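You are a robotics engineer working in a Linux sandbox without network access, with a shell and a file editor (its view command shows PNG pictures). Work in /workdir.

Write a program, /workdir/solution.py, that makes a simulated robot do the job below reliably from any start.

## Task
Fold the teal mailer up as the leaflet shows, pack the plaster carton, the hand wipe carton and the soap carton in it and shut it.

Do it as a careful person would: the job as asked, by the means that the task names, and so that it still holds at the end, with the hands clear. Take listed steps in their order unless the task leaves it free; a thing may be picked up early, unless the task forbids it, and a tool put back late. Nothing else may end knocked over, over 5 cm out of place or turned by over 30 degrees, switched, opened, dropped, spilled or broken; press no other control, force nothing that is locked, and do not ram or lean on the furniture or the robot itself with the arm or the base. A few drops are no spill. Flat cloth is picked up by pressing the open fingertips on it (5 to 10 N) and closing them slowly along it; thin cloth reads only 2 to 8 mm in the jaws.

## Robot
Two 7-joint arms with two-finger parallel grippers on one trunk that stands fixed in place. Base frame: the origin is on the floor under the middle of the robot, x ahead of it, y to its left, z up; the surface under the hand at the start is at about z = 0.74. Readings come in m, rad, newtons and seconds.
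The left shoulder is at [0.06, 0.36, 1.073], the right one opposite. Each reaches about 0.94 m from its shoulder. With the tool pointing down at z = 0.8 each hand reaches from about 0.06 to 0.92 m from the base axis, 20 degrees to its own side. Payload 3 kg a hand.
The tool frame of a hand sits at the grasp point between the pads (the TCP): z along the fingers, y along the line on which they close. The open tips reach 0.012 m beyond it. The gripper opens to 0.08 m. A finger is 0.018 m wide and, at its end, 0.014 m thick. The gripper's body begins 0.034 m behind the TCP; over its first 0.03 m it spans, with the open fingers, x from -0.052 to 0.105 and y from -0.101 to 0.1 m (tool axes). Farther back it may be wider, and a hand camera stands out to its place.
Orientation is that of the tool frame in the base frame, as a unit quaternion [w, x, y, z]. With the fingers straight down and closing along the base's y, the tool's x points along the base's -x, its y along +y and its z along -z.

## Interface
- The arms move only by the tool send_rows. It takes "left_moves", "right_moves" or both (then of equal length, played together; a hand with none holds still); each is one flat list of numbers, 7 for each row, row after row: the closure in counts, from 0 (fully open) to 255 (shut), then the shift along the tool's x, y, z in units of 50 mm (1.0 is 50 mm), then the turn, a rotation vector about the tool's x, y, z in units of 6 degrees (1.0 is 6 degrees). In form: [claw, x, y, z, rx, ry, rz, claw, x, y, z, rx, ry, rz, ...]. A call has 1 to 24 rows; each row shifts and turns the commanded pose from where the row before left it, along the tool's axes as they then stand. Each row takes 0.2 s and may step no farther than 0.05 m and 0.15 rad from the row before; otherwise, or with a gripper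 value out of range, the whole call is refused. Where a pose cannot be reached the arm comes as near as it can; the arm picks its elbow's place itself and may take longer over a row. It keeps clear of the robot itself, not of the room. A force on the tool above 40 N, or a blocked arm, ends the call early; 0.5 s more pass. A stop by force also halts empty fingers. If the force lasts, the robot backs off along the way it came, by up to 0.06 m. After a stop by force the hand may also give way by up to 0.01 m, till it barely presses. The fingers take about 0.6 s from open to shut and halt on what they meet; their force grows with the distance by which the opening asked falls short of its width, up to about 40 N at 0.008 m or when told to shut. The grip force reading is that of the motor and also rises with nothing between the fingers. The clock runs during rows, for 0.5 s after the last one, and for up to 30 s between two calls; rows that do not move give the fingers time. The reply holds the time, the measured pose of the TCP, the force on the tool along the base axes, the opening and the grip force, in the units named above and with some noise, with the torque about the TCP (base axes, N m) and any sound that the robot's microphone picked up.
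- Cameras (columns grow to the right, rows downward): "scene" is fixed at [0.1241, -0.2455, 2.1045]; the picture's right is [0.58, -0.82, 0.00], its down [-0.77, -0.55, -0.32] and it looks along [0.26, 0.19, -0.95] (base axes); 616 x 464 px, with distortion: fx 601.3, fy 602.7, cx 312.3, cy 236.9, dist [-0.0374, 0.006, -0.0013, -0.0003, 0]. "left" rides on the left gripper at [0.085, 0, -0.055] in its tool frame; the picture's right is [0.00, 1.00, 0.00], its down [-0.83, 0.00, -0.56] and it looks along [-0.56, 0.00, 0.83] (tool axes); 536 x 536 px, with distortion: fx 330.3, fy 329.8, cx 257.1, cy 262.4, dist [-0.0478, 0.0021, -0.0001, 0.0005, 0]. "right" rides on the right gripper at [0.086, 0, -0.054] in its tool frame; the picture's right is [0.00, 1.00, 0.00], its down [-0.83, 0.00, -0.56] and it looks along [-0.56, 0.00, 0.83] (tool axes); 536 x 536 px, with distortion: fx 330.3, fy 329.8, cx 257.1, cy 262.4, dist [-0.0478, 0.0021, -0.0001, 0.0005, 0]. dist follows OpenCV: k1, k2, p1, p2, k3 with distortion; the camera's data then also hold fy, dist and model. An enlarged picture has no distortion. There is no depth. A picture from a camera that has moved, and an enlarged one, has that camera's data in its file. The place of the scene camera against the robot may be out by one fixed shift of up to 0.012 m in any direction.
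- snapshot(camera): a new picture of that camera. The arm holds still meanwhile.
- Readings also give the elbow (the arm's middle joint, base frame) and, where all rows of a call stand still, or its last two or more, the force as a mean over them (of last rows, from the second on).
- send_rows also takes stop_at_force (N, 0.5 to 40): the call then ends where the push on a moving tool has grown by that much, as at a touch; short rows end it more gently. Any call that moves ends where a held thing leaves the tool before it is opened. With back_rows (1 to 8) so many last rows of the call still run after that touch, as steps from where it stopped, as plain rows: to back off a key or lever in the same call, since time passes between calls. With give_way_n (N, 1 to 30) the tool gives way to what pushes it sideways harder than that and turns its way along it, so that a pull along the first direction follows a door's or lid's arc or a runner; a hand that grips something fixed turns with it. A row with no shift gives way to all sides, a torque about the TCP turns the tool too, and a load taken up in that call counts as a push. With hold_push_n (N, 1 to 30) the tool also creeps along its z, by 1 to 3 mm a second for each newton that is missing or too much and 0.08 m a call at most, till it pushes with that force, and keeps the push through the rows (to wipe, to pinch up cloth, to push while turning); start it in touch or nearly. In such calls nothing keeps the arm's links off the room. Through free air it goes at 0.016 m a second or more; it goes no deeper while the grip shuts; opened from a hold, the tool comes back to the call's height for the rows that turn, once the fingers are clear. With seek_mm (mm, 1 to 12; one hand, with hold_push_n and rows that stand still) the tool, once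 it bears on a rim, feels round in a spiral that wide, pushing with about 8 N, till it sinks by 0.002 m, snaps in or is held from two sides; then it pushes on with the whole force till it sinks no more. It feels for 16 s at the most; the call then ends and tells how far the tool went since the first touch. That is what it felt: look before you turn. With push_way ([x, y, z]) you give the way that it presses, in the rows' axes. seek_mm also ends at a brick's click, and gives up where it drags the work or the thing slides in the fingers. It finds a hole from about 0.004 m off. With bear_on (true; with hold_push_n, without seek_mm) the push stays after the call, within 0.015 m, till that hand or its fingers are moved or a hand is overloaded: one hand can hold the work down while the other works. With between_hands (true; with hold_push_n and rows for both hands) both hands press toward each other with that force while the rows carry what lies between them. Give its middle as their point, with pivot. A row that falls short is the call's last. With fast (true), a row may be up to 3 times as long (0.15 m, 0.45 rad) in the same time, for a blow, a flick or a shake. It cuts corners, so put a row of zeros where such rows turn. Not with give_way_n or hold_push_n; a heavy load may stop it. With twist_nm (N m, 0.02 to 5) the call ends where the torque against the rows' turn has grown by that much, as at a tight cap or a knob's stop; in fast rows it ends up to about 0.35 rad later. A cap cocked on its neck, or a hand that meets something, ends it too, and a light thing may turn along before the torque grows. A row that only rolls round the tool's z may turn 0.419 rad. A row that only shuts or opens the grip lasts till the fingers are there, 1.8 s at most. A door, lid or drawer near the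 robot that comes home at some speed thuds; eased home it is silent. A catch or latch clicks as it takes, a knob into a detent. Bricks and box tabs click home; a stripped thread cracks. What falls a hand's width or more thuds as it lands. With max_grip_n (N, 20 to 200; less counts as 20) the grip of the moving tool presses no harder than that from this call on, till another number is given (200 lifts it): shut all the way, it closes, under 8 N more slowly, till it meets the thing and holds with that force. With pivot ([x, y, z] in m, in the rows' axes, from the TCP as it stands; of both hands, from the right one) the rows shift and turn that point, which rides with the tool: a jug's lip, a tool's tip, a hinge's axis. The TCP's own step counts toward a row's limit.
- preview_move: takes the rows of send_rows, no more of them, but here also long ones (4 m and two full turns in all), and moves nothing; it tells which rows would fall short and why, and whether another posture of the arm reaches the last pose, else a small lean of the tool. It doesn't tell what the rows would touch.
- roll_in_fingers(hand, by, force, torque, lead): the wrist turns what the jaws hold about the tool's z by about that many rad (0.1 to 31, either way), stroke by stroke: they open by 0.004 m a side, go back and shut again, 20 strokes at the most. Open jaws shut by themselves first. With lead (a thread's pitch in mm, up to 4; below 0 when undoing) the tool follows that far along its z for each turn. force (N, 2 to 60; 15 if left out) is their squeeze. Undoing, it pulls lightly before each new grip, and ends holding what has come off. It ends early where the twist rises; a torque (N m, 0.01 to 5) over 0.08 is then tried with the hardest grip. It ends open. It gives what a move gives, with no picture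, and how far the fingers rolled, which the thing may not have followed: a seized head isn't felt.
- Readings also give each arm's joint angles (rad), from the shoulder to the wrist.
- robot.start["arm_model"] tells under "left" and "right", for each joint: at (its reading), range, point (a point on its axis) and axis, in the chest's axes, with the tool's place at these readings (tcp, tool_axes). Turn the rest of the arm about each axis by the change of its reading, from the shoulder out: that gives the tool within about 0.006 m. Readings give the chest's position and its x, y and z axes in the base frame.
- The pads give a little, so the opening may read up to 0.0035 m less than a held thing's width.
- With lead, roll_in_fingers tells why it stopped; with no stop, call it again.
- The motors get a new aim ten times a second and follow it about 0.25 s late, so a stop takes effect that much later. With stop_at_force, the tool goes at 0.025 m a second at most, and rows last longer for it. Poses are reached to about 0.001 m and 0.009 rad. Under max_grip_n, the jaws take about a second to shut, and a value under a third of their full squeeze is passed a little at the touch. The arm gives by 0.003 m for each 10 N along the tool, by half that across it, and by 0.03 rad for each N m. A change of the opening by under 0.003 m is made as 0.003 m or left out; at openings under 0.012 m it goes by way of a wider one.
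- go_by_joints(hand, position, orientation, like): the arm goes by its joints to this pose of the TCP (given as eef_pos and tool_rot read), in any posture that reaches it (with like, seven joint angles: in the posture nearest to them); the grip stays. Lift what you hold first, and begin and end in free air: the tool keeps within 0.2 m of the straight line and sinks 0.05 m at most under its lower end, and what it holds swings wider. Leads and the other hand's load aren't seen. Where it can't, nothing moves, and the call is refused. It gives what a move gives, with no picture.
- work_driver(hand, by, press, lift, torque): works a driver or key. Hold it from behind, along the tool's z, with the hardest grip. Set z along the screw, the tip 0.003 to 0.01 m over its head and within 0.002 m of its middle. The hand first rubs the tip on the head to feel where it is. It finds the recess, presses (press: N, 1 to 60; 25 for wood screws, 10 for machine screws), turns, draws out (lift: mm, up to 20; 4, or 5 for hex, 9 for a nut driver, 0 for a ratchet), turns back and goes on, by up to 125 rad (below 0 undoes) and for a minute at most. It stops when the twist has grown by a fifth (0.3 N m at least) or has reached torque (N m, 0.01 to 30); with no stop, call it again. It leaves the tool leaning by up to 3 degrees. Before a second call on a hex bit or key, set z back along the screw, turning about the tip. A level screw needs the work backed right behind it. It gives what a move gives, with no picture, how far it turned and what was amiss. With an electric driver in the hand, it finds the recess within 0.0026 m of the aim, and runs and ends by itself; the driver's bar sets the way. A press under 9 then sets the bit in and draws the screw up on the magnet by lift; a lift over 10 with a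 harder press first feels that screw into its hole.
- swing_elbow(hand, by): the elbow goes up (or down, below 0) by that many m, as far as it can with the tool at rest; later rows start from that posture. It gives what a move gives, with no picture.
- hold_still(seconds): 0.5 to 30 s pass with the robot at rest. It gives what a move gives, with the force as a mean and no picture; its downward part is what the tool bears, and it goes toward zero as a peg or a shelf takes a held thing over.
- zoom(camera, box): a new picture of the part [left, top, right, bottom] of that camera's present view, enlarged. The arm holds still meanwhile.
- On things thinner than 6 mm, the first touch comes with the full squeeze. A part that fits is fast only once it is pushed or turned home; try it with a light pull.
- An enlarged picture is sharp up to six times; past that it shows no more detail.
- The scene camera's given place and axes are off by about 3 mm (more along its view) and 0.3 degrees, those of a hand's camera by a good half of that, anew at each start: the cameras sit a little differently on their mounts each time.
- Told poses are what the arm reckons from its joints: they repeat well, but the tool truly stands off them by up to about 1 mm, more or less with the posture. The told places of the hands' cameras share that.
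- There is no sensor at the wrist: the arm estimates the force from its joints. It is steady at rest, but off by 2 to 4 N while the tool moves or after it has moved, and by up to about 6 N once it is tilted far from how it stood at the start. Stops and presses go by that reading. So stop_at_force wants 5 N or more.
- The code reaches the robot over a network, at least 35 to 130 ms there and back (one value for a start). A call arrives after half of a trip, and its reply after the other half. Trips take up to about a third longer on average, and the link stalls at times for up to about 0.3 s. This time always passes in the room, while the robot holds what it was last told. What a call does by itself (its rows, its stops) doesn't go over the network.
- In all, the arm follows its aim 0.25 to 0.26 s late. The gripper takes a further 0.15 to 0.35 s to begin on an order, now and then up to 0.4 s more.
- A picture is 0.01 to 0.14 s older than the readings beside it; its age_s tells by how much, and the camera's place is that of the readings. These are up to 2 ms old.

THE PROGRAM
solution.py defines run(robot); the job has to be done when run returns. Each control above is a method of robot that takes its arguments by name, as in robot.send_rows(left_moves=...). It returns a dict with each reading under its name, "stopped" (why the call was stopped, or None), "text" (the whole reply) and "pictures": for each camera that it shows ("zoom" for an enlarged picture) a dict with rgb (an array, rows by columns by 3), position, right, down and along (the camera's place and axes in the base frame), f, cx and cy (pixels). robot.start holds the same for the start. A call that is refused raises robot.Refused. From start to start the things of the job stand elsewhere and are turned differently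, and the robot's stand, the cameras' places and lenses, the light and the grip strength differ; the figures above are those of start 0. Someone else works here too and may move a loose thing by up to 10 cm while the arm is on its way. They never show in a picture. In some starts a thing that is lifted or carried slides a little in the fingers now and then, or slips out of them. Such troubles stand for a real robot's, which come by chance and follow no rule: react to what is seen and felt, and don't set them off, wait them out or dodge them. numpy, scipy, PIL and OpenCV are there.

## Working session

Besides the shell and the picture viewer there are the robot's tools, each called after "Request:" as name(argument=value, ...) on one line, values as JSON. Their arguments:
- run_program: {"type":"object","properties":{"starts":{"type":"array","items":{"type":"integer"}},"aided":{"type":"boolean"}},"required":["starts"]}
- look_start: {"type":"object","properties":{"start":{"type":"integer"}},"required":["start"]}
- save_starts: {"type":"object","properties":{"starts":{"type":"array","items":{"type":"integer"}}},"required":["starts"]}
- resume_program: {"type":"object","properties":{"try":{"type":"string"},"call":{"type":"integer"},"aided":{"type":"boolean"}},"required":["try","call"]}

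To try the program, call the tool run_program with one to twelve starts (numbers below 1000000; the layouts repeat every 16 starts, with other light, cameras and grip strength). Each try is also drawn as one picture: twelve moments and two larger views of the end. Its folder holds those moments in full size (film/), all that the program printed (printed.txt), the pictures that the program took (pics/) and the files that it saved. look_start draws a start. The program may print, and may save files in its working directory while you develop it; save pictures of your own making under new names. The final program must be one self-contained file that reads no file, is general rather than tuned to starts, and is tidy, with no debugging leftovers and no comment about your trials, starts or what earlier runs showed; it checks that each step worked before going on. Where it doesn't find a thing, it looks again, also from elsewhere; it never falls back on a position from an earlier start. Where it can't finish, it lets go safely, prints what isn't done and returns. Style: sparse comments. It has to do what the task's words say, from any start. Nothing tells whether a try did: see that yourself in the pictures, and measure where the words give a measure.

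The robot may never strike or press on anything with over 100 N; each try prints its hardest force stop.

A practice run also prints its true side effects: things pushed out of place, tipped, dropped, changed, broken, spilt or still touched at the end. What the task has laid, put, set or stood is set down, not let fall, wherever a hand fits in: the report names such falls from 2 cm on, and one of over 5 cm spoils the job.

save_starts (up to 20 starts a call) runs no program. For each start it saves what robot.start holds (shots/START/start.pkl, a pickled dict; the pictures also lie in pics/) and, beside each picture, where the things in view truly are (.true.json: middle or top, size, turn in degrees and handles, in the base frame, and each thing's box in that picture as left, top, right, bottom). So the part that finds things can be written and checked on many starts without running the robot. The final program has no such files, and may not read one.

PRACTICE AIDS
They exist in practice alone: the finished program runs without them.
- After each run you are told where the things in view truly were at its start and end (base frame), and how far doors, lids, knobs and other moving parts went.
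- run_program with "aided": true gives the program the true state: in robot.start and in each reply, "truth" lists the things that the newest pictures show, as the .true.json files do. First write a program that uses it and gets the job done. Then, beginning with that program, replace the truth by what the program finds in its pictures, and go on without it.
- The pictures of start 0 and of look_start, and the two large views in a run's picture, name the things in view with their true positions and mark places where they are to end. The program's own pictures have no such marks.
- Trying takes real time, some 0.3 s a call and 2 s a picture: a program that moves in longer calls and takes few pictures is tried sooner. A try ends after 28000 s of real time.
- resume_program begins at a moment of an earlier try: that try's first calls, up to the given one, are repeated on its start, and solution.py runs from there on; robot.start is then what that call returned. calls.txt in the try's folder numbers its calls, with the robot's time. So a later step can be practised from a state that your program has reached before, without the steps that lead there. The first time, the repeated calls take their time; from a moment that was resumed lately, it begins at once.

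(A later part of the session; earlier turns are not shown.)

```bash
cd /workdir; cat src/c_poses.py src/e_run.py src/z_dev.py
```

```text
# Fingers are held a little askew wherever they press, so that they touch with one corner.
PLUMB = upright(-90)
HOLDING = rz(8) @ ry(5) @ rx(-31) @ upright(90)
BACKING = rz(4) @ ry(2) @ rx(-28) @ upright(90)
LEADING_CORNER = TIP * [-1, 1, 1]


def corner(frame, point, axes, toward=(0, 0, -1)):
    """The pose that puts at point the corner of the shut fingertips that reaches farthest along toward."""
    signs = np.append(np.sign(np.array(toward) @ axes[:, :2] + 1e-9), 1)
    return frame.pose(point - axes @ (signs * TIP), axes)


def pusher(crease, y, z, lean=0):
    """Shut fingers outside a flap, their leading corner at y, z. The flap lies along -y of crease."""
    axes = rz(-4) @ ry(-2) @ rx(lean - 2) @ PLUMB
    return crease.pose((0, y, z) - axes @ LEADING_CORNER, axes)


def on_face(crease, angle, radius, lean):
    return pusher(crease, -radius * cos(angle) - 1.5 * sin(angle), 1.5 + radius * sin(angle) - 1.5 * cos(angle), lean)


def behind_flap(crease, length, angle, lap=12):
    """Leaning fingers that carry a flap's edge while it is low and push on its face once it is steep."""
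    lean = np.interp(angle, [70, 120], [28, 32])
    if angle >= 90 - lean:
        return on_face(crease, angle, length - lap, lean)
    y = -length * cos(angle) - 1.5 * sin(angle) + lap * sin(lean)
    z = 1.5 + length * sin(angle) - 1.5 * cos(angle) - lap * cos(lean)
    return pusher(crease, y, max(z, 1.5 + 18 * sin(lean)), lean)


def on_tuck(box, hinge, slope, x, out=36, lean=0):
    """Jaws across the tuck flap, which starts at hinge (y, z) and rises at slope."""
    axes = rx(slope - 90) @ ry(lean) @ upright(180)
    return box.pose((x, hinge[0] + out * cos(slope), hinge[1] + out * sin(slope)), axes)


def on_front(box, side, angle, lift=0, out=40, aside=1):
    """Jaws across the front wall, set and leaning away from the side that is worked on."""
    axes = rx(90 - angle) @ ry(-side * 20 * aside) @ upright(90 + 90 * side)
    return box.pose((-side * (10 + 40 * aside), -59 - out * cos(angle), 1.5 + out * sin(angle) + lift), axes)


def behind_ear(box, side, wall, wall_angle, angle):
    """Shut fingers on the outer face of an ear; wall is -1 for the front and 1 for the back, under the wing."""
    early = np.interp(angle, [30, 110], [1, 0]) * (wall > 0)
    axes = rx(22 + 8 * early) @ ry(side * (20 + 8 * early)) @ PLUMB if wall > 0 else ry(side * 18) @ PLUMB
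    wall_angle += 6 * np.clip(angle / 30, 0, 1) * (wall_angle < 82)
    up = np.array([0, wall * cos(wall_angle), sin(wall_angle)])
    inward, outward = np.array([0, -wall * sin(wall_angle), cos(wall_angle)]), np.array([side, 0, 0])
    along, normal = outward * cos(angle) + inward * sin(angle), inward * cos(angle) - outward * sin(angle)
    x, y, z = normal @ axes
    standoff = 1.5 + 9 * abs(x) + 15 * abs(y) + max(0, -19 * z)
    tip = np.array([side * 97.3, wall * 59, 1.5]) + 34 * up + (36 + 6 * early) * along - standoff * normal
    return box.pose(tip - TIP[2] * axes[:, 2], axes)


def astride_side(box, side, inside, z, jaws, lean=0):
    """Jaws across a side wall, the leading edge of the inner fingertip that far inside its crease."""
    offset = ry(side * lean) @ [-side * (jaws / 2 + TIP[1]), 0, -TIP[2]]
    return box.pose((side * (100.7 - inside), 0, z) - offset, ry(side * lean) @ PLUMB)


def behind_side(box, side, outer, roll, jaws):
    """The inner finger on the outside of a side flap that stands at outer and is curled by roll."""
    slope = outer + roll
    reach, lap = (62, 15) if slope < 90 else (48, 0)
    inside = min(3, roll / 3) - 61 * cos(outer) - reach * cos(slope)
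    z = 61 * sin(outer) + reach * sin(slope) - lap
    return astride_side(box, side, inside, z, jaws, np.interp(slope, [90, 135], [20, 0]))


def round_curl(box, side, outer):
    """Leaning jaws round a side flap that is curled already, the outer finger on its outer wall."""
    return astride_side(box, side, 38 - 44 * cos(outer), 24.5 + 44 * sin(outer), 32, 30)


def at_wing(box, side, outside, ahead, jaws=46, slope=90):
    """Level jaws pointing in from the side, the front fingertip outside the wing's crease and ahead of the lid."""
    up, forward = np.array([0, cos(slope), sin(slope)]), np.array([0, -sin(slope), cos(slope)])
    place = np.array([side * (89.5 + outside + TIP[2]), 61.6, 59.4]) + 66 * up + (ahead - jaws / 2) * forward
    return box.pose(place, tool((-side, 0, 0), up))


def behind_lid(box, slope, tuck, gap=0):
    """Shut fingers on the foot of the tuck flap: pushing there bears the box down, so that it does not slide."""
    y, z = tuck_spot(slope, tuck, 15, gap + 9 * abs(sin(slope + tuck - 152)))
    return box.pose((0, y, z) - TIP[2] * BACKING[:, 2], BACKING)


def tuck_spot(slope, tuck, radius, gap=0):
    """The y and z of a point off the outside of the tuck flap, with the lid at slope."""
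    way, gap = slope + tuck, gap + 1.5
    return np.array([60 + 114.6 * cos(slope) + radius * cos(way) + gap * sin(way),
                     59.5 + 114.6 * sin(slope) + radius * sin(way) - gap * cos(way)])


def steering_spot(slope, tuck, radius, gap=0):
    """Where the inner corner of the front fingertip is when that fingertip touches the tuck flap."""
    return tuck_spot(slope, tuck, radius, gap + max(0, 14 * sin(208 - slope - tuck)))


def over_lid(box, spot, jaws, finger=-1, lean=28):
    """Open jaws leaning to the front, the inner corner of the front (-1) or the rear (1) fingertip at spot."""
    along, across = np.array([0, sin(lean), -cos(lean)]), np.array([0, cos(lean), sin(lean)])
    return box.pose((0, *spot) - finger * jaws / 2 * across - TIP[2] * along, rz(3) @ tool(along, (-1, 0, 0)))


def in_nook(blank, pair, side, gap, z, turn=45):
    """Shut fingers, set slantwise, in one of two opposite nooks of the flat blank between an ear and a side flap."""
    x, y = np.array([153, 56.5]) + TIP[:2].sum() * cos(45) + gap
    lean = ry(-2.5 * side) @ rx(-1.5 * side * pair)
    return blank.pose((side * x, -side * pair * y, z), lean @ upright(turn))


def plan_drags(blank, goal):
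    """Lists of places to drag the blank along, within the wrists' range, and the nooks that keep the arms apart."""
    drags, hub = [], goal.sub(0, 55).origin
    while len(drags) < 4:
        want = wrap(goal.yaw - blank.yaw)
        lines = {pair: (blank.yaw - 23 * pair) % 180 for pair in SIDES}
        turns = {pair: np.clip(want, max(-80, 19 - line), min(80, 161 - line))
                 for pair, line in lines.items() if 16 < line < 164}
        pair = min(turns, key=lambda pair: abs(want - turns[pair]))
        turn, start = turns[pair], blank.sub(0, 55)
        stops = [start] + [Frame(500, hub[1], blank.yaw + turn * part) for part in (0, 1) if abs(want) > 15]
        stops += [goal.sub(0, 55)] * int(abs(want - turn) < 3)
        places = [a.toward(b, part).sub(0, -55) for a, b in zip(stops, stops[1:]) for part in np.linspace(
            0, 1, 2 + int(np.linalg.norm(b.origin - a.origin) / 20 + abs(wrap(b.yaw - a.yaw)) / 6))[1:]]
        drags.append((pair, [blank] + places))
        if abs(want - turn) < 3:
            break
        blank = places[-1]
    return drags


def clearance(points, name, carton):
    """How far a carton lies from the nearest of some points."""
    beyond = np.abs(carton.local(points)[:, :2]) - np.array(CARTONS[name][:2]) / 2
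    return np.linalg.norm(np.maximum(beyond, 0), axis=1).min()
def work(job):
    stages = [('finding the mailer and the cartons', job.get_bearings), ('laying the blank ready', job.lay_ready),
              ('folding the front and back walls up', job.do_long_walls), ('folding the ears in', job.do_ears),
              ('rolling the side walls over', job.do_side_walls), ('packing the cartons', job.do_cartons),
              ('folding the wings in', job.do_wings), ('shutting the lid', job.do_lid)]
    setbacks, unsure = 0, False
    while stages and setbacks < 3:
        try:
            if unsure:
                job.look()
            stages[0][1]()
            stages, unsure = stages[1:], False
        except (Snag, GiveUp) as trouble:
            print('trouble:', trouble)
            job.arms.let_go()
            setbacks, unsure = setbacks + 1, job.flat is not None
    print('not done: ' + ', '.join(name for name, _ in stages) if stages else 'done')


def run(robot):
    work(Job(robot))
import pickle, time
np.set_printoptions(precision=1, suppress=True, linewidth=220)
TN = {'front wall': 'front', 'back wall': 'back', 'lid': 'lid', 'tuck flap': 'tuck'}
for _s, _n in ((1, 'right'), (-1, 'left')):
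    for _a, _b in (('front ear', 'front ear'), ('back ear', 'back ear'), ('lid wing', 'wing'), ('outer wall', 'outer'), ('wall top', 'top'), ('inner wall', 'inner')): TN[_n + ' ' + _a] = (_b, _s)
CURL = {}
def short(n): return n[0].upper() if isinstance(n, str) else 'lr'[n[1] > 0] + ''.join(w[0] for w in n[0].split())
def true_state(truth, old):
    T = {t['name'].replace('teal mailer ', ''): t for t in truth}
    if 'teal mailer' not in T: return None
    PIV = {'left outer wall': (-100.7, 0), 'right outer wall': (100.7, 0), 'front wall': (0, -59), 'back wall': (0, 59)}
    FL = {'left wall top': (-158.7, 0), 'right wall top': (158.7, 0), 'left inner wall': (-165.6, 0), 'right inner wall': (165.6, 0), 'lid': (0, 117), 'tuck flap': (0, 231.6)}
    A = [(0, 0)]; B = [T['teal mailer']['centre'][:2]]
    for n, v in {**PIV, **FL}.items():
        if n in T and (n in PIV or T[n]['pivot'][2] < 0.7425): A.append(v); B.append(T[n]['pivot'][:2])
    A = np.array(A); B = 1000 * np.array(B); a = A - A.mean(0); c = B - B.mean(0)
    y = np.degrees(np.arctan2((a[:, 0] * c[:, 1] - a[:, 1] * c[:, 0]).sum(), (a * c).sum())) if len(A) > 2 else T['teal mailer']['yaw']
    m = Mailer(Frame(*(B.mean(0) - rz(y)[:2, :2] @ A.mean(0)), y), {**old.fold, **{TN[n]: t['now'] for n, t in T.items() if n in TN and 'top' not in n and 'inner' not in n}})
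    for s, n in ((1, 'right'), (-1, 'left')):
        for k in ('wall top', 'inner wall'): CURL[n, k] = T[n + ' ' + k]['now'] if n + ' ' + k in T else CURL.get((n, k), old.fold['inner', s] / 2)
        m.fold['inner', s] = CURL[n, 'wall top'] + CURL[n, 'inner wall']
    m.tilt = T['teal mailer']['tilt']; m.seen = [TN[n] for n in T if n in TN and 'top' not in n]; return m
class Spy:
    """Logs pictures, truth and moves."""
    def __init__(s, robot): s.r = robot; s.start = robot.start; s.shots = []; s.log = open('moves.txt', 'w'); s.job = None; s.n = 0; s.old = {}; s.clock = 0
    def __getattr__(s, k):
        if k == 'Refused': return s.r.Refused
        def f(**kw):
            r = getattr(s.r, k)(**kw); s.n += 1; s.clock = r.get('clock', s.clock)
            if k == 'snapshot':
                p = dict(r['pictures'][kw['camera']]); s.shots.append(dict(n=s.n, cam=kw['camera'], pic=p, truth=r.get('truth') or [])); return r
            import sys; fr = sys._getframe(1)
            while fr.f_code.co_name in ('call', 'send', 'move', 'hop', 'dwell', 'pinch', 'press', 'reach'): fr = fr.f_back
            o = '%d t%.0f %s:%d' % (s.n, s.clock, fr.f_code.co_name, fr.f_lineno); B = s.job.box
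            for h in HANDS:
                if h + '_moves' in kw or k != 'send_rows' or r[h + '_eef_pos'][2] < 0.9:
                    p = 1000 * np.array(r[h + '_eef_pos']) - TABLE
                    o += ' %s%s e%.1f F%s o%.0f' % (h[0], B.local(p).round().astype(int), np.linalg.norm(p - (sys._getframe(2).f_locals['ways'][h][-1] if h + '_moves' in kw else s.job.arms.told[h])[0]), (np.array(r[h + '_contact_force']) @ B.axes).round().astype(int), 1000 * r[h + '_opening'])
            m = true_state(r.get('truth') or [], s.job.mailer)
            if m:
                new = {n: m.fold[n] for n in m.seen if abs(m.fold[n] - s.old.get(n, 0)) >= 1.5}; s.old.update(new)
                o += ' ' + ' '.join('%s=%.0f' % (short(n), v) for n, v in new.items()) + ' M%s %.0f t%d' % (B.local(m.frame.origin)[:2].round().astype(int), wrap(m.frame.yaw - B.yaw), m.tilt)
            for ln in r['text'].split('\n'):
                if ln.strip() and not ln.startswith(('clock', 'left_', 'right_', 'chest', 'left joints', 'right joints', 'stopped', 'stops so far')): o += ' | ' + ln[:140]
            if r['stopped']: o += ' STOP ' + r['stopped'][:90]
            print(o, file=s.log, flush=True); return r
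        return f
USE_TRUTH = False
def run(robot):
    spy = Spy(robot); job = spy.job = Job(spy); looks = []; last = {}; out = open('looks.txt', 'w'); G = globals(); real = G.get('locate')
    def loc(mailer, views):
        shots = spy.shots[-len(views):]; t = true_state(sum((s['truth'] for s in shots), []), mailer); t0 = time.time()
        m = real(mailer, views) if real else None
        looks.append(dict(shots=[s['n'] for s in shots], prior=(*mailer.frame.origin[:2], mailer.frame.yaw, dict(mailer.fold)), mounts=job.mounts, span=job.span, cartons={n: (*f.origin[:2], f.yaw) for n, f in job.cartons.items()}, found=m and (*m.frame.origin[:2], m.frame.yaw, dict(m.fold)), true=t and (*t.frame.origin[:2], t.frame.yaw, t.fold, t.seen, t.tilt)))
        b = t if USE_TRUTH else m or mailer
        o = 'look@%d t%.0f (%.0f %.0f %.1f) ' % (spy.n, spy.clock, *b.frame.origin[:2], b.frame.yaw) + ' '.join('%s=%.0f' % (short(n), b.fold[n]) for n in b.fold if abs(b.fold[n] - last.get(n, 0)) > 3); last.update(b.fold)
        if m: o += ' q%.2f %.0fs' % (agreement(m, views), time.time() - t0)
        if m and t: o += ' ERR %s %.1f ' % (t.frame.local(m.frame.origin)[:2], wrap(m.frame.yaw - t.frame.yaw)) + ' '.join('%s%+.0f' % (short(n), m.fold[n] - t.fold[n]) for n in t.seen if abs(m.fold[n] - t.fold[n]) > 5)
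        print(o + ('' if m or not real else ' LOST'), file=out, flush=True)
        return Mailer(t.frame, t.fold) if USE_TRUTH else m
    G['locate'] = loc
    try:
        if robot.start['clock'] > 1:
            st = RESUME; spy.n = st['n']; job.mounts, job.span = {h: np.array(v) for h, v in st['mounts'].items()}, st['span']; job.cartons = {n: Frame(*v) for n, v in st['cartons'].items()}; job.mailer = Mailer(Frame(*st['prior'][:3]), st['prior'][3]); G.get('EXP') or job.look()
            skip = job.get_bearings = lambda: None; mid = np.clip(np.mean(job.span), -110, 0); job.flat, job.facing = Frame(510, mid - 50, -20), Frame(530, mid, -90); F = job.fold
            if F['tuck'] > 10 or F['front'] > 10: job.lay_ready = skip
            if F['back ear', 1] > 40 or F['front ear', 1] > 40: job.do_long_walls = skip
            if F['outer', 1] > 20: job.do_ears = skip
            if F['wing', 1] > 40: job.do_side_walls = job.do_cartons = skip
            if F['wing', -1] > 80: job.do_wings = skip
        if G.get('EXP'): return EXP(job, spy)
        work(job)
    except (GiveUp, Snag) as e: print('GAVE UP', repr(e)); job.arms.let_go()
    finally:
        pickle.dump(dict(shots=spy.shots, looks=looks), open('log.pkl', 'wb'))
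```

```bash
cd /workdir; sed -n 1,345p src/d_job.py
```

```text
WORKER = {1: 'right', -1: 'left'}
SIDE_NAMES = {1: 'right', -1: 'left'}
PALM_ON_WALLS = 26.5
EAR_FOLDED = 76


class Job:
    def __init__(self, robot):
        self.robot, self.arms = robot, Arms(robot)
        self.move, self.hop = self.arms.move, self.arms.hop
        self.mounts = {hand: np.zeros(6) for hand in HANDS}
        self.mailer, self.cartons, self.last_look = Mailer(Frame(540, -60, 0)), {}, []
        self.span = self.flat = self.facing = self.taken_up = None

    @property
    def box(self):
        return self.mailer.frame

    @property
    def fold(self):
        return self.mailer.fold

    def view(self, hand):
        return View(self.robot.snapshot(camera=hand)['pictures'][hand], hand, self.mounts[hand])

    def views(self, poses):
        self.reach(poses, jaws=80)
        return [self.view(hand) for hand in poses]

    def survey_poses(self, shift=0):
        return {hand: (np.array([540 - abs(shift), shift - 60 + 287 * s, 330]), rx(19 * s) @ upright(90 * s))
                for hand, s in HANDS.items()}

    def look_poses(self, turn=0):
        points = self.mailer.rims()
        x, y, z = (points.min(axis=0) + points.max(axis=0)) / 2
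        return {hand: (np.array([min(x, 570) + 140 * cos(100 + turn), y + 140 * s * sin(100 + turn), 270 + 0.6 * z]),
                       upright((100 + turn) * s)) for hand, s in HANDS.items()}

    def rest_pose(self, hand):
        return np.array([450, self.box.origin[1] + 400 * HANDS[hand], 300]), upright(100 * HANDS[hand])

    def reach(self, goals, jaws=0):
        """Bring hands to their work and the other one out of the way; if the arms meet, part them first."""
        goals = {hand: goals.get(hand) or self.rest_pose(hand) for hand in HANDS}
        try:
            self.hop(goals, jaws)
        except Snag:
            self.hop({hand: self.rest_pose(hand) for hand in HANDS})
            self.arms.elbows_out()
            self.hop(goals, jaws)
        self.arms.elbows_out()

    def look(self):
        for turn in (0, 25):
            self.last_look = self.views(self.look_poses(turn))
            mailer = locate(self.mailer, self.last_look)
            if mailer is None:
                self.mailer = search(self.mailer, self.views(self.survey_poses(turn)))
                continue
            moved, self.mailer = np.linalg.norm(mailer.frame.origin - self.box.origin), mailer
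            if moved < 50 or turn:
                return
        raise GiveUp('finding the mailer')

    def achieve(self, what, done, action, tries=3):
        """Do a step, look, and do it again until it is seen to have worked."""
        while not done():
            tries -= 1
            if tries < 0:
                raise GiveUp(what)
            try:
                action()
            except Snag as snag:
                print('%s: %s' % (what, snag))
                self.arms.let_go()
            self.look()

    def lies_at(self, place, within=15):
        turn = abs(wrap(self.box.yaw - place.yaw))
        return np.linalg.norm(self.box.origin - place.origin) < within and turn < within / 3

    def get_bearings(self):
        """Find the work area, the blank and the cartons, and calibrate the cameras on the blank."""
        for hand, pose in self.survey_poses().items():
            self.arms.unfold(hand, pose)
        for shift in (0, 60, -60):
            views = self.views(self.survey_poses(shift))
            self.span = table_end(views[1], -1), table_end(views[0], 1)
            self.mailer = search(self.mailer, views)
            if None not in self.span and agreement(refine(self.mailer, views), views) > 0.6:
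                break
        else:
            raise GiveUp('finding the mailer')
        x, y, _ = self.box.point((0, 55, 0))
        views += self.views({hand: (np.array([min(x, 570) - 90, y + 190 * s, 300]), upright(180))
                             for hand, s in HANDS.items()})
        views += self.views(self.look_poses())
        self.mailer, self.mounts = calibrate(shuffle(self.mailer, views, (4, 2)), views)
        if agreement(self.mailer, views) < 0.6:
            raise GiveUp('finding the mailer')
        self.cartons = {name: self.find(name, views) for name in CARTONS}
        middle = np.clip(np.mean(self.span), -110, 0)
        self.flat, self.facing = Frame(510, middle - 50, -20), Frame(530, middle, -90)

    def in_box(self, point):
        return self.mailer.locked(-1) and np.all(np.abs(self.box.local(point)[:2]) < (95, 55))

    def on_table(self, view, pixels):
        x, y, _ = view.ground(pixels).T
        return (x > 230) & (x < 900) & (y > self.span[0] + 8) & (y < self.span[1] + 150)

    def within_rim(self, view, pixels):
        """The rim itself is left out: its flutes have the hue of the hand wipe carton."""
        return np.all(np.abs(self.box.local(view.ground(pixels, 59))[:, :2]) < (91, 53), axis=1)

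    def spot(self, name, views):
        """A carton on the table, on the floor of the box or on another carton in it."""
        fits = [find_carton(name, views, self.on_table)]
        if self.mailer.locked(-1):
            fits += [find_carton(name, views, self.within_rim, z) for z in (3, 3 + CARTON_HEIGHT)]
        return min(fits, key=lambda fit: fit[1])

    def find(self, name, views=()):
        place, miss = self.spot(name, views)
        for shift in (0, -90, 90):
            if miss < 6:
                break
            place, miss = self.spot(name, self.views(self.survey_poses(shift)))
        if place is None:
            raise GiveUp('finding the ' + name)
        return place

    def rake(self, hand, name, place):
        """An upright hand cannot come down close to its arm's base, so push a carton there away from it."""
        x, y, _ = place.origin
        aside = y - 360 * HANDS[hand]
        if np.hypot(x - 60, aside) > 322:
            return place
        goal, axes = 60 + np.sqrt(360 ** 2 - aside ** 2), upright(180) @ ry(32)
        behind = np.abs(place.axes[0, :2]) @ CARTONS[name][:2] / 2
        self.reach({hand: (np.array([x - behind - 20, y, 100]), axes)}, jaws=24)
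        self.move({hand: at_height(self.arms.told[hand], 23)}, step=15, retries=0)
        self.move({hand: (np.array([goal - behind - 5, y, 23]), axes)}, step=10, retries=0)
        self.move({hand: (np.array([goal - behind - 15, y, 100]), axes)})
        return Frame(goal, y, place.yaw)

    def topple(self, hand):
        """Tip the carton between the jaws over onto its face, away from the box."""
        p, axes = at_height(self.arms.told[hand], 46)
        away = axes[:, 1] * np.sign((p - self.box.origin) @ axes[:, 1])
        self.move({hand: self.arms.told[hand]}, jaws=80, wait=3)
        self.move({hand: [(p, axes), (p + 58 * away, axes)]}, step=6)

    def pick(self, name):
        """Take a carton across its width, looking again from just above it. Returns the hand."""
        place, width = self.cartons.pop(name, None) or self.find(name, self.last_look), CARTONS[name][1]
        hand = 'left' if place.origin[1] > self.box.origin[1] else 'right'
        place = self.rake(hand, name, place)

        def above(z):
            middle = 165 - 30 * HANDS[hand]
            return place.point((0, 0, z)), upright(middle + wrap(place.yaw - middle, 180))

        self.reach({hand: above(130)}, jaws=80)
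        for look in range(5):
            seen, miss = self.spot(name, [self.view(hand)])
            if seen is None or look == 4:
                raise Snag('the %s is not where it was seen' % name)
            moved, place = np.linalg.norm(seen.origin - place.origin), seen
            if moved < 6 and miss < 3 * look:
                break
            self.move({hand: above(85)})
        grip = above(GRIP_HEIGHT)
        if self.mailer.locked(-1) and np.linalg.norm(place.origin - self.box.origin) < 215:
            grip[0][2] = max(grip[0][2], PALM_ON_WALLS)
        self.move({hand: above(78)}, jaws=width + 12, wait=1)
        if not self.arms.feel(hand, grip):
            raise Snag('no room for the fingers beside the %s' % name)
        self.move({hand: grip}, jaws=0, wait=3)
        if abs(self.arms.opening(hand) - CARTON_HEIGHT) < 4 and not self.in_box(place.origin):
            self.topple(hand)
            raise Snag('the %s stood on its edge' % name)
        if abs(self.arms.opening(hand) + 1.5 - width) > 4:
            raise Snag('the %s is not held across its width' % name)
        self.move({hand: above(48)}, step=15)
        return hand

    def park(self, name, place):
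        hand = self.pick(name)
        spot = place.point((0, 0, 0)), upright(place.yaw)
        self.move({hand: at_height(spot, 48)}, step=30)
        self.move({hand: at_height(spot, GRIP_HEIGHT + 1)}, step=7)
        self.move({hand: at_height(spot, GRIP_HEIGHT + 1)}, jaws=80, wait=3)
        self.move({hand: at_height(spot, 90)})
        self.cartons[name] = self.find(name, [self.view(hand)])

    def working_room(self):
        """Points on the table that the mailer or a low part of a hand will pass over."""
        blank = PATTERN.point[::2]
        blank = np.vstack([blank, blank * 0.6, blank * 0.25])
        room = [self.flat.point(blank), self.flat.point([(x, y, 0) for x in (-10, 40) for y in (-245, -165, 320, 370)])]
        for pair, places in plan_drags(self.box, self.flat):
            room += [place.point(blank) for place in places]
            room += [[in_nook(place, pair, side, 15, 0)[0] for side in SIDES] for place in (places[0], places[-1])]
        room += [self.flat.toward(self.facing, part).point(blank[blank[:, 1] < 130]) for part in np.linspace(0, 1, 9)]
        beside = [(x, y) for x in (245, 300, 360) for y in (-50, -10)] + [(200, 110), (250, 75), (300, 70)]
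        return np.vstack(room + [self.facing.point([(side * x, y, 0) for side in SIDES for x, y in beside])])

    def make_room(self):
        """Set the cartons that lie in the way aside."""
        room = self.working_room()
        self.cartons = {name: self.cartons.get(name) or self.find(name) for name in CARTONS}
        for name in list(CARTONS) * 3:
            here = self.cartons[name]
            if clearance(room, name, here) > 15:
                continue
            others = np.array([place.point((x, 0, 0)) for other, place in self.cartons.items() if other != name
                               for x in (-25, 0, 25)])

            def cost(spot):
                lack = max(0, 35 - clearance(room, name, spot)) + max(0, 62 - clearance(others, name, spot))
                cramped = np.hypot(spot.origin[0] - 60, abs(spot.origin[1]) - 360) < 345
                return 30 * lack + 150 * cramped + np.linalg.norm(spot.origin - here.origin)

            left = here.origin[1] > self.box.origin[1]
            ys = self.span[1] - np.arange(32, 200, 15) if left else self.span[0] + np.arange(42, 200, 15)
            spot = min((Frame(x, y, 180) for x in range(390, 720, 20) for y in ys), key=cost)
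            try:
                self.park(name, spot)
            except Snag as snag:
                print('setting the %s aside: %s' % (name, snag))
                self.arms.let_go()
                self.cartons[name] = self.find(name)

    def drag_blank(self):
        """Carry the flat blank between a fingertip of each hand, just clear of the table."""
        pair, places = plan_drags(self.box, self.flat)[0]
        sides = dict(zip(HANDS, sorted(SIDES, key=lambda side: -in_nook(self.box, pair, side, 0, 0)[0][1])))
        yaw = self.box.yaw + sum(wrap(b.yaw - a.yaw) for a, b in zip(places, places[1:])) / 2
        turns = {hand: 45 + 90 * round((azimuth - yaw - 45) / 90) for hand, azimuth in zip(HANDS, (97, 205))}
        lift = dict.fromkeys(HANDS, 13.3)

        def ways(*stops):
            return {hand: [in_nook(place, pair, sides[hand], gap, lift[hand] + z, turns[hand])
                           for place, gap, z in stops] for hand in HANDS}

        self.reach({hand: way[0] for hand, way in ways((self.box, 8, 50)).items()})
        self.move(ways((self.box, 8, 7)))
        self.move(ways((self.box, 8, 0), (self.box, 5, 0)), step=2)
        for hand in HANDS:
            lift[hand] += 13.3 - self.arms.pose(hand)[0][2]
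        self.move(ways((self.box, 2, 0), *[(place, 2, 0) for place in places]), step=7, retries=0)
        self.move(ways((places[-1], 7, 1), (places[-1], 7, 90)))
        self.mailer.frame = places[-1]

    def press(self, hand, frame, x, y, axes, force):
        """Hold the card down with a fingertip; the arm gives by about 1 mm for 2.7 N."""
        self.move({hand: corner(frame, (x, y, 7), axes)})
        idle, z = self.arms.force(hand)[2], 3 - force / 2.8
        for _ in range(3):
            self.move({hand: corner(frame, (x, y, z), axes)}, step=2)
            lack = force - self.arms.force(hand)[2] + idle
            if lack < 2.5:
                return
            z -= lack / 2.6

    def felt(self, hand, crease):
        p, axes = self.arms.pose(hand)
        return crease.local(p + axes @ LEADING_CORNER)

    def overfold(self, hand, crease, length, start, top, dwell):
        """Card springs back by about half, and less when it is held a while."""
        self.move({hand: [behind_flap(crease, length, a) for a in (*np.arange(start, top - 10, 9), top - 10,
                                                                   top - 6, top - 3, top)]})
        if dwell:
            self.arms.dwell(dwell)
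        self.move({hand: [behind_flap(crease, length, a) for a in range(top - 10, 50, -12)]
                   + [pusher(crease, -length, 45, 28)]})

    def raise_tuck(self):
        """Prise the tuck flap up by its edge; it is the handle for the long walls."""
        crease, length, bite = self.box.sub(0, 231.6, 180), 52, 6.5
        if self.fold['tuck'] > 16:
            self.reach({'left': pusher(crease, -90, 110, 28), 'right': corner(crease, (0, 56, 110), HOLDING)})
            self.press('right', crease, 0, 56, HOLDING, 16)
            self.move({'left': pusher(crease, -72, 11, 28)})
            self.overfold('left', crease, length, self.fold['tuck'] - 4, 120, 0)
            return self.fold.update(tuck=57)
        self.reach({'left': pusher(crease, -length - 30, 110), 'right': corner(crease, (0, 56, 110), HOLDING)})
        self.move({'left': [pusher(crease, -length - 8, 50), pusher(crease, -length - 5, 4)]})
        self.move({'left': pusher(crease, -length - 5, -1.5)}, step=2)
        table = self.felt('left', crease)[2]
        self.press('right', crease, 0, 56, HOLDING, 19)
        y = -length + bite + 1
        for _ in range(3):
            self.move({'left': pusher(crease, y, table)}, step=2)
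            edge = self.felt('left', crease)[1]
            if y - edge > bite - 1:
                break
            y = edge + bite + 1
        crease = crease.sub(0, edge + length)

        def arc(angle, depth, lean=0):
            return pusher(crease, (depth - length) * cos(angle), table + (length - depth) * sin(angle), lean)

        # The edge slips off the finger at first, but keeps enough of a kink for a second bite.
        self.move({'left': [arc(a, bite) for a in np.linspace(0, 30, 9)[1:]]})
        self.move({'left': [arc(a, depth) for a, depth in zip(np.linspace(30, 9, 6), (bite, bite, bite, 3, 0, -4))]
                   + [raised(arc(0, -5), 3)]})
        self.move({'left': [raised(arc(0, depth), 0.3) for depth in (-4, 5)]}, step=2)
        self.move({'left': [raised(arc(a, np.interp(a, [16, 40], [5, 13]), np.interp(a, [0, 16], [0, 28])), 0.3)
                            for a in (4, 8, 12, 16, 22, 30, 40, 50, 60)]})
        self.move({'right': raised(self.arms.told['right'], 2)}, step=2)
        self.overfold('left', crease, length, 68, 120, 0)
        self.fold.update(tuck=57)

    def tuck_hinge(self):
        """The y and z of the tuck flap's crease, and the flap's slope."""
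        back, slope = self.fold['back'], self.fold['back'] + self.fold['lid']
        return ((59 + 58 * cos(back) + 114.6 * cos(slope), 1.5 + 58 * sin(back) + 114.6 * sin(slope)),
                slope + self.fold['tuck'])

    def hoist(self, spot, axes, crease, x, top, twist, low):
        """Hold the card down at spot and swing what lies beyond the crease up by the tuck flap, then down to low."""
        box, (hinge, slope) = self.box, self.tuck_hinge()
        slope, start = max(65, slope), np.degrees(np.arctan2(hinge[1] - 1.5, hinge[0] - crease))

        def swung(angle, out=36):
            place = crease + (231.3 - crease) * cos(angle), 1.5 + (231.3 - crease) * sin(angle)
            return on_tuck(box, place, np.interp(angle, [start, top], [slope, twist]), x, out)

        self.reach({'left': on_tuck(box, hinge, slope, x, 120), 'right': corner(box, (*spot, 110), axes)},
                   jaws={'left': 36, 'right': 0})
        self.press('right', box, *spot, axes, 15.5)
        self.move({'left': on_tuck(box, hinge, slope, x)}, step=20)
        self.pinch('left')
        self.move({'left': [swung(a) for a in (*np.arange(start + 5, top, 5), *np.arange(top, low - 1, -5))]})
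        self.move({'left': swung(low)}, jaws=50, wait=3)
        self.move({'left': swung(low, 110)})

    def pinch(self, hand):
        self.move({hand: self.arms.told[hand]}, jaws=0, wait=3)
        if self.arms.opening(hand) > 7:
            raise Snag('the %s hand holds more than the card' % hand)
```

```bash
cd /workdir; sed -n 345,670p src/d_job.py
```

```text
            raise Snag('the %s hand holds more than the card' % hand)

    def crease_front(self):
        axes = rz(6) @ ry(3) @ rx(22) @ PLUMB
        self.hoist((0, -88), axes, -59, 30, 60, 110, 15)
        self.move({'right': corner(self.box, (0, -88, 3.5), axes)}, step=2)
        self.move({'right': corner(self.box, (0, -135, 60), axes)}, step=15)
        self.fold.update(front=18)

    def fold_front(self):
        crease = self.box.sub(22, -59)
        self.reach({'right': pusher(crease, -90, 110, 28), 'left': corner(crease, (0, 72, 110), HOLDING)})
        self.press('left', crease, 0, 72, HOLDING, 16)
        self.move({'right': pusher(crease, -80, 30, 28)})
        self.move({'right': [pusher(crease, -75, 11, 28), behind_flap(crease, 58, 18)]}, step=15)
        self.overfold('right', crease, 58, 18, 154, 6)
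        self.fold.update({'front': 86, ('front ear', 1): -12, ('front ear', -1): -12})

    def crease_back(self):
        self.hoist((-38, -26), rz(6) @ ry(3) @ rx(-3) @ PLUMB, 59, 50, 85, 105, 45)
        self.fold.update(back=35, lid=0, tuck=35)

    def fold_back(self):
        """Push the back wall over from under the lid."""
        crease, axes = self.box.sub(-36, 59, 180), rz(6) @ ry(3) @ rx(-3) @ PLUMB
        self.reach({'left': pusher(crease, -215, 45, 38), 'right': corner(self.box, (-38, -26, 110), axes)})
        self.press('right', self.box, -38, -26, axes, 16)
        self.move({'left': pusher(crease, -150, 45, 38)})
        self.move({'left': pusher(crease, -12, 50, 40)}, step=8)
        self.move({'left': [on_face(crease, a, 52, 42) for a in np.linspace(98, 139, 12)]})
        self.arms.dwell(6)
        self.move({'left': [on_face(crease, a, 52, 42) for a in range(133, 80, -12)] + [pusher(crease, -170, 45, 38)]},
                  step=20)
        self.fold.update(back=68, lid=-27, tuck=33)

    def hold_front(self, side, worker=None, aside=1):
        """Pinch the front wall with the hand that does not work on this side; returns the hand and its poses."""
        hand, angle = WORKER[-side], self.fold['front']

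        def held(lift=-2, out=50 if self.mailer.locked(-1) else 40, box=self.box, angle=max(90, angle + 1)):
            return on_front(box, side, angle, lift, out, aside)

        self.reach({hand: held(0, 110, self.box.sub(0, -30 * (aside < 1)), angle), WORKER[side]: worker},
                   jaws={hand: 36, WORKER[side]: 0})
        self.move({hand: [held(0, 90, angle=angle), held(0, angle=angle)]}, step=20)
        self.pinch(hand)
        self.move({hand: held()}, step=3)
        return hand, held

    def leave_front(self, hand, held):
        self.move({hand: held(0, box=self.box)}, jaws=36, wait=3)
        self.move({hand: [held(0, 90, self.box), held(0, 150, self.box.sub(0, -40))]})

    def carry(self, goal):
        hand, held = self.hold_front(1, aside=0.35 if self.mailer.locked(-1) else 1)
        self.move({hand: [held(2, box=self.box.toward(goal, part)) for part in np.linspace(0, 1, 17)[1:]]
                   + [held(0, box=goal)]})
        self.mailer.frame = goal
        self.leave_front(hand, held)

    def fold_ears(self, side):
        box, hand = self.box, WORKER[side]
        grip = self.hold_front(side, box.pose((side * 210, -70, 160), PLUMB))
        for wall, name, wall_angle in ((-1, 'front ear', 90), (1, 'back ear', self.fold['back'] - 3)):
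            if self.fold[name, side] > EAR_FOLDED:
                continue
            start = min(self.fold[name, side], 0) - (12 if wall > 0 else 20)
            angles = *np.arange(start, 91, 15), *range(100, 151, 10)
            way = [behind_ear(box, side, wall, wall_angle, a) for a in angles]
            beside = way[0][0] + box.axes @ (side * 45 * (wall > 0), 0, 0), way[0][1]
            self.move({hand: [raised(beside, 70), beside] + way})
            self.arms.dwell(4)
            way = [behind_ear(box, side, wall, wall_angle, a) for a in np.linspace(150, 50, 7)[1:]]
            self.move({hand: way + [raised(way[-1], 70)]})
            self.fold[name, side] = 86
        self.move({hand: box.pose((side * 210, -70, 160), PLUMB)})
        self.leave_front(*grip)

    def raise_side(self, side):
        """Lift the box a little, so that a finger gets under the side flap, and stand the flap up."""
        hand, crease = WORKER[side], self.box.sub(side * 100.7, -31 - 14 * side, side * 90)
        holder, held = self.hold_front(side, pusher(crease, -150, 110, 28))
        self.move({holder: held(42), hand: pusher(crease, -150, 20, 28)}, step=20)
        self.move({hand: [pusher(crease, -135, 10.5, 28)] + [behind_flap(crease, 125, a, 15) for a in (9, 14)]}, step=8)
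        self.move({holder: [held(lift) for lift in (30, 20, 12, 6, 2, 0, -2)]})
        self.move({hand: [behind_flap(crease, 128 - 0.2 * a, a, 15) for a in np.linspace(14, 88, 15)]})
        self.move({hand: [behind_flap(crease, 113, a, 15) for a in np.linspace(88, 36, 7)]
                   + [pusher(crease, -130, 75, 28)]})
        self.fold['outer', side] = 39
        self.leave_front(holder, held)

    def hold_tuck(self, side, worker):
        """Stand the back wall upright by twisting the tuck flap; its ear would jam the side flap otherwise."""
        hand, box, (hinge, slope) = WORKER[-side], self.box, self.tuck_hinge()

        def held(out=34, hinge=(104, 166), slope=125):
            p, axes = on_tuck(box, hinge, slope, -side * 50, out, -side * 20)
            return p, axes @ rz(90 - 90 * side)

        self.reach({hand: held(100, hinge, slope), WORKER[side]: worker}, jaws={hand: 60, WORKER[side]: 0})
        self.move({hand: held(34, hinge, slope)}, step=20)
        self.pinch(hand)
        self.move({hand: held()}, step=8)
        return hand, held

    def roll_side(self, side):
        """Curl the side flap over the ears, then lock it."""
        box, hand, outer = self.box.sub(0, -4), WORKER[side], self.fold['outer', side]
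        curled, by_tuck = self.fold['inner', side] > 40, self.fold['back'] < 81
        if curled:
            way = [round_curl(box, side, a) for a in np.linspace(outer - 12, 88, 12)]
        else:
            way = [behind_side(box, side, a, 0, 0) for a in np.linspace(outer - 6, 64, 5)]
        ready = way[0][0] + box.axes @ (side * 25, 0, 45), way[0][1]
        holder, held = self.hold_tuck(side, ready) if by_tuck else self.hold_front(side, ready)
        self.move({hand: way}, jaws=32 * curled, step=15)
        if not curled:
            self.move({hand: [behind_side(box, side, 64, 0, width) for width in (12, 24, 36, 46)]}, jaws=46, wait=2)
            self.move({hand: [behind_side(box, side, a, 0, 46) for a in (72, 80, 88)]
                       + [behind_side(box, side, 90, a, 46) for a in (10, 20, 30, 45, 55, 65, 75, 85)]}, step=15)
        self.lock_side(box, side)
        if by_tuck:
            self.move({holder: held()}, jaws=60, wait=3)
            self.move({holder: held(100)})
        else:
            self.leave_front(holder, held)

    def lock_side(self, box, side):
        """Squeeze the curled flap to line its tabs up, and press on it with the palm until they click."""
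        hand = WORKER[side]
        wide = self.arms.jaws[hand]

        def astride(jaws, z):
            return astride_side(box, side, 13 + 0.83 * jaws, z, jaws)

        self.move({hand: astride(wide, 24)}, step=6, retries=0)
        self.move({hand: astride(wide, 18)}, step=3)
        self.move({hand: [astride(width, 18) for width in np.linspace(wide, 9, 5)[1:]]}, jaws=0, wait=3)
        self.arms.clicked = False
        for _ in range(8):
            self.move({hand: astride(9, 17)}, jaws=0, step=4, wait=5, max_grip_n=20)
            self.move({hand: astride(9, 8)}, step=1.2)
            self.move({hand: astride(9, 7)}, jaws=26, step=0.2, max_grip_n=200)
            if self.arms.clicked:
                self.fold.update({'front': 89.5, 'back': 89.5, ('outer', side): 90, ('inner', side): 180,
                                  ('front ear', side): 90, ('back ear', side): 90})
                break
            self.move({hand: astride(9, 17)}, step=4)
        else:
            self.move({hand: astride(70, 24)}, jaws=76, step=12)
            self.fold.update({('outer', side): 50, ('inner', side): 112})
        self.move({hand: raised(self.arms.told[hand], 100)})

    def contents(self, views, but=None):
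        """For each carton that lies in the box, its x there."""
        places = {name: find_carton(name, views, self.within_rim, 3)[0] for name in CARTONS if name != but}
        return {name: self.box.local(place.origin)[0] for name, place in places.items() if place is not None}

    def spread(self, name):
        """Part the two other cartons in the box with the backs of the fingers. Returns where they lie then."""
        def at(x, z):
            return {'right': self.box.pose((x, 4, z), PLUMB)}

        others = sorted(self.contents(self.views(at(0, 130)), name).values())
        for _ in range(2):
            if len(others) < 2 or not 76 < others[1] - others[0] < 98:
                break
            x = np.mean(others)
            self.move(at(x, 40), jaws=0, step=15)
            if self.arms.feel('right', at(x, 27.5)['right']):
                self.move(at(x, 27.5), jaws=28, wait=3)
                self.move(at(x, 27.5), jaws=20, wait=1)
            self.move(at(x, 70))
            self.move(at(0, 130), jaws=80, wait=2)
            others = sorted(self.contents([self.view('right')], name).values())
        return others

    def berth(self, name):
        """The x in the box with most room for a carton, and how far down the hand can go there."""
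        others = list(self.contents(self.last_look, name).values())
        others = self.spread(name) if len(others) == 2 else others
        rooms = {x: min((abs(x - other) for other in others), default=99) for x in range(-41, 42)}
        x = max(rooms, key=rooms.get)
        return x, 28 if rooms[x] > 68 else 34 if rooms[x] > 47 else 41

    def stand_clear(self, name):
        """Take the box away from a carton that has fallen too close beside it for the fingers."""
        place = self.cartons[name] = self.cartons.get(name) or self.find(name, self.last_look)
        x, y, _ = self.box.local(place.origin)
        if 95 < abs(x) < 180 and abs(y) < 140:
            self.carry(self.box.sub(x - 205 * np.sign(x), 0))
            self.look()

    def pack(self, name):
        """Set a carton on the floor of the box, straight from above."""
        self.stand_clear(name)
        (x, z), self.taken_up = self.berth(name), None
        hand, self.taken_up = self.pick(name), name
        box, side = self.box, -HANDS[hand]

        def at(x, z, y=4):
            return box.pose((x, y, z), PLUMB)

        inside = self.in_box(self.arms.told[hand][0])
        way = [at_height(self.arms.told[hand], 70), at(x, 70)] if inside else at(side * 260, 48)
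        self.move({hand: way}, step=30)
        reach = overhang(name, self.view(hand), self.arms.pose(hand))
        if reach is None:
            raise Snag('the %s is no longer held' % name)
        y = 4 + np.clip(reach - CARTONS[name][0] / 2, -15, 15)
        over_wall = [] if inside else [at(side * 170, 93, y), at(x, 93, y), at(x, 75, y)]
        self.move({hand: over_wall + [at(x, z + 20, y)]}, step=35)
        self.arms.feel(hand, at(x, z, y))
        self.move({hand: self.arms.told[hand]}, jaws=self.arms.opening(hand) + 9, wait=3)
        self.taken_up = None
        self.move({hand: at_height(self.arms.told[hand], 90)})

    def packed(self, name):
        """A carton that has slipped from the fingers into the box is still to be taken up and set down."""
        return name != self.taken_up and name in self.contents(self.last_look)

    def fold_wing(self, side):
        """Sweep the wing forward with one finger, then squeeze it toward the lid between both."""
        box, hand, slope = self.box, WORKER[side], min(65, self.fold['back'] + self.fold['lid'])

        def at(*numbers, **others):
            return at_wing(box, side, *numbers, **others)

        grip = self.hold_front(side, at(120, -32, slope=slope), aside=0.35)
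        self.move({hand: at(36, -32, slope=slope)}, step=20, jaws=46)
        self.move({hand: [at(36, -14, slope=a) for a in np.linspace(slope, 90, 4)]}, step=12)
        self.move({hand: [at(*spot) for spot in ((36, 0), (34, 12), (29, 26), (20, 34), (10, 35), (2, 34), (-8, 33),
                                                 (-18, 32), (-27, 30))]}, step=8)
        self.move({hand: [at(-30, 25, 32), at(-34, 17, 18)]}, jaws=18, step=4, wait=3)
        self.arms.dwell(6)
        self.move({hand: at(-28, 32)}, jaws=46, step=4, wait=1)
        self.move({hand: [at(-15, 36), at(5, 36), at(90, 36)]}, step=15)
        self.fold.update({('wing', side): 91, 'lid': -5})
        self.leave_front(*grip)

    def tip_lid(self):
        """Crease the lid forward, so that it hangs over the box."""
        slope, tuck = self.fold['back'] + self.fold['lid'], self.fold['tuck']
        self.reach({'left': behind_lid(self.box, slope, tuck, 25)})
        self.move({'left': [behind_lid(self.box, a, tuck) for a in np.linspace(slope, 148, 20)]}, step=8, wait=3)
        self.move({'left': [behind_lid(self.box, a, tuck) for a in np.linspace(148, 100, 6)]})
        self.fold.update(lid=24)

    def shut_lid(self):
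        """One hand backs the box; the other steers the tuck flap in with one finger, then presses with the other."""
        box, now = self.box, (self.fold['back'] + self.fold['lid'], self.fold['tuck'])

        def backing(y, z):
            return corner(box, (0, y, z), BACKING, (0, -1, -1))

        self.reach({'left': backing(85, 130)})
        self.move({'left': backing(70, 28)})
        self.move({'left': backing(61.5, 28)}, step=4)
        self.arms.elbows_out()
        self.hop({'right': over_lid(box, steering_spot(*now, 32, 25), 42)}, jaws=42)
        curling = now, (124, 52), (130, 62), (133, 72), (135, 84), (137, 96), (139, 108), (141, 116), (146, 116)
        spots = [steering_spot(*np.maximum(now, stage), 32) for stage in curling]
        spots += [steering_spot(*stage) for stage in ((151, 116, 31), (155, 114, 29), (159, 110, 26), (163, 104, 23))]
        self.move({'right': [over_lid(box, spot, 42) for spot in spots]}, step=6)
        self.move({'right': [over_lid(box, spots[-1], 42, -1, lean) for lean in range(26, 13, -2)]})
        y, z = spots[-1] + (42 * cos(14), 42 * sin(14))
        self.move({'right': [over_lid(box, (y, z), width, 1, 14) for width in (42, 52, 62, 72)]}, jaws=72, wait=2)
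        self.move({'right': over_lid(box, (y - 10, 66), 72, 1, 20)}, step=5)
        self.move({'right': over_lid(box, (y - 10, 58), 72, 1, 20)}, step=2)
        self.arms.dwell(5)
        self.move({'right': over_lid(box, (y - 20, 110), 72, 1, 20), 'left': backing(80, 40)}, step=6)
        self.fold.update(lid=90, tuck=90)

    def folded(self, what, crease, angle, action, tries=3):
        self.achieve(what, lambda: self.fold[crease] > angle, action, tries)

    def bring(self, place):
        self.achieve('turning the mailer', lambda: self.lies_at(place, 30), lambda: self.carry(place))

    def lay_ready(self):
        self.make_room()
        self.look()
        self.achieve('moving the blank', lambda: self.lies_at(self.flat), self.drag_blank, tries=7)

    def do_long_walls(self):
        if self.fold['back'] < 20:
            self.folded('raising the tuck flap', 'tuck', 42, self.raise_tuck, tries=5)
        self.folded('creasing the front wall', 'front', 12, self.crease_front)
        self.folded('folding the front wall up', 'front', 76, self.fold_front)
        self.folded('creasing the back wall', 'back', 22, self.crease_back)
        self.folded('folding the back wall up', 'back', 60, self.fold_back)

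    def do_ears(self):
        self.bring(self.facing)
        for side in SIDES:
            ears = ('front ear', side), ('back ear', side)
            self.achieve('folding the %s ears in' % SIDE_NAMES[side],
                         lambda: min(self.fold[ear] for ear in ears) > EAR_FOLDED, lambda: self.fold_ears(side))

    def do_side_walls(self):
        for side in SIDES:
            self.bring(self.facing)
            self.folded('raising the %s side wall' % SIDE_NAMES[side], ('outer', side), 25,
                        lambda: self.raise_side(side))
            self.achieve('locking the %s side wall' % SIDE_NAMES[side],
                         lambda: self.mailer.locked(side), lambda: self.roll_side(side))

    def do_cartons(self):
        for name in CARTONS:
            self.bring(self.facing)
            self.achieve('packing the ' + name, lambda: self.packed(name), lambda: self.pack(name), tries=5)

    def do_wings(self):
        self.bring(self.facing)
        for side in SIDES:
            self.folded('folding the %s wing in' % SIDE_NAMES[side], ('wing', side), 83, lambda: self.fold_wing(side))

    def do_lid(self):
        if self.fold['lid'] < 5:
            self.bring(Frame(510, -30, -20))
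        self.folded('tipping the lid forward', 'lid', 15, self.tip_lid)
        self.achieve('shutting the lid', lambda: self.fold['lid'] > 84 and self.fold['tuck'] > 80, self.shut_lid)
```

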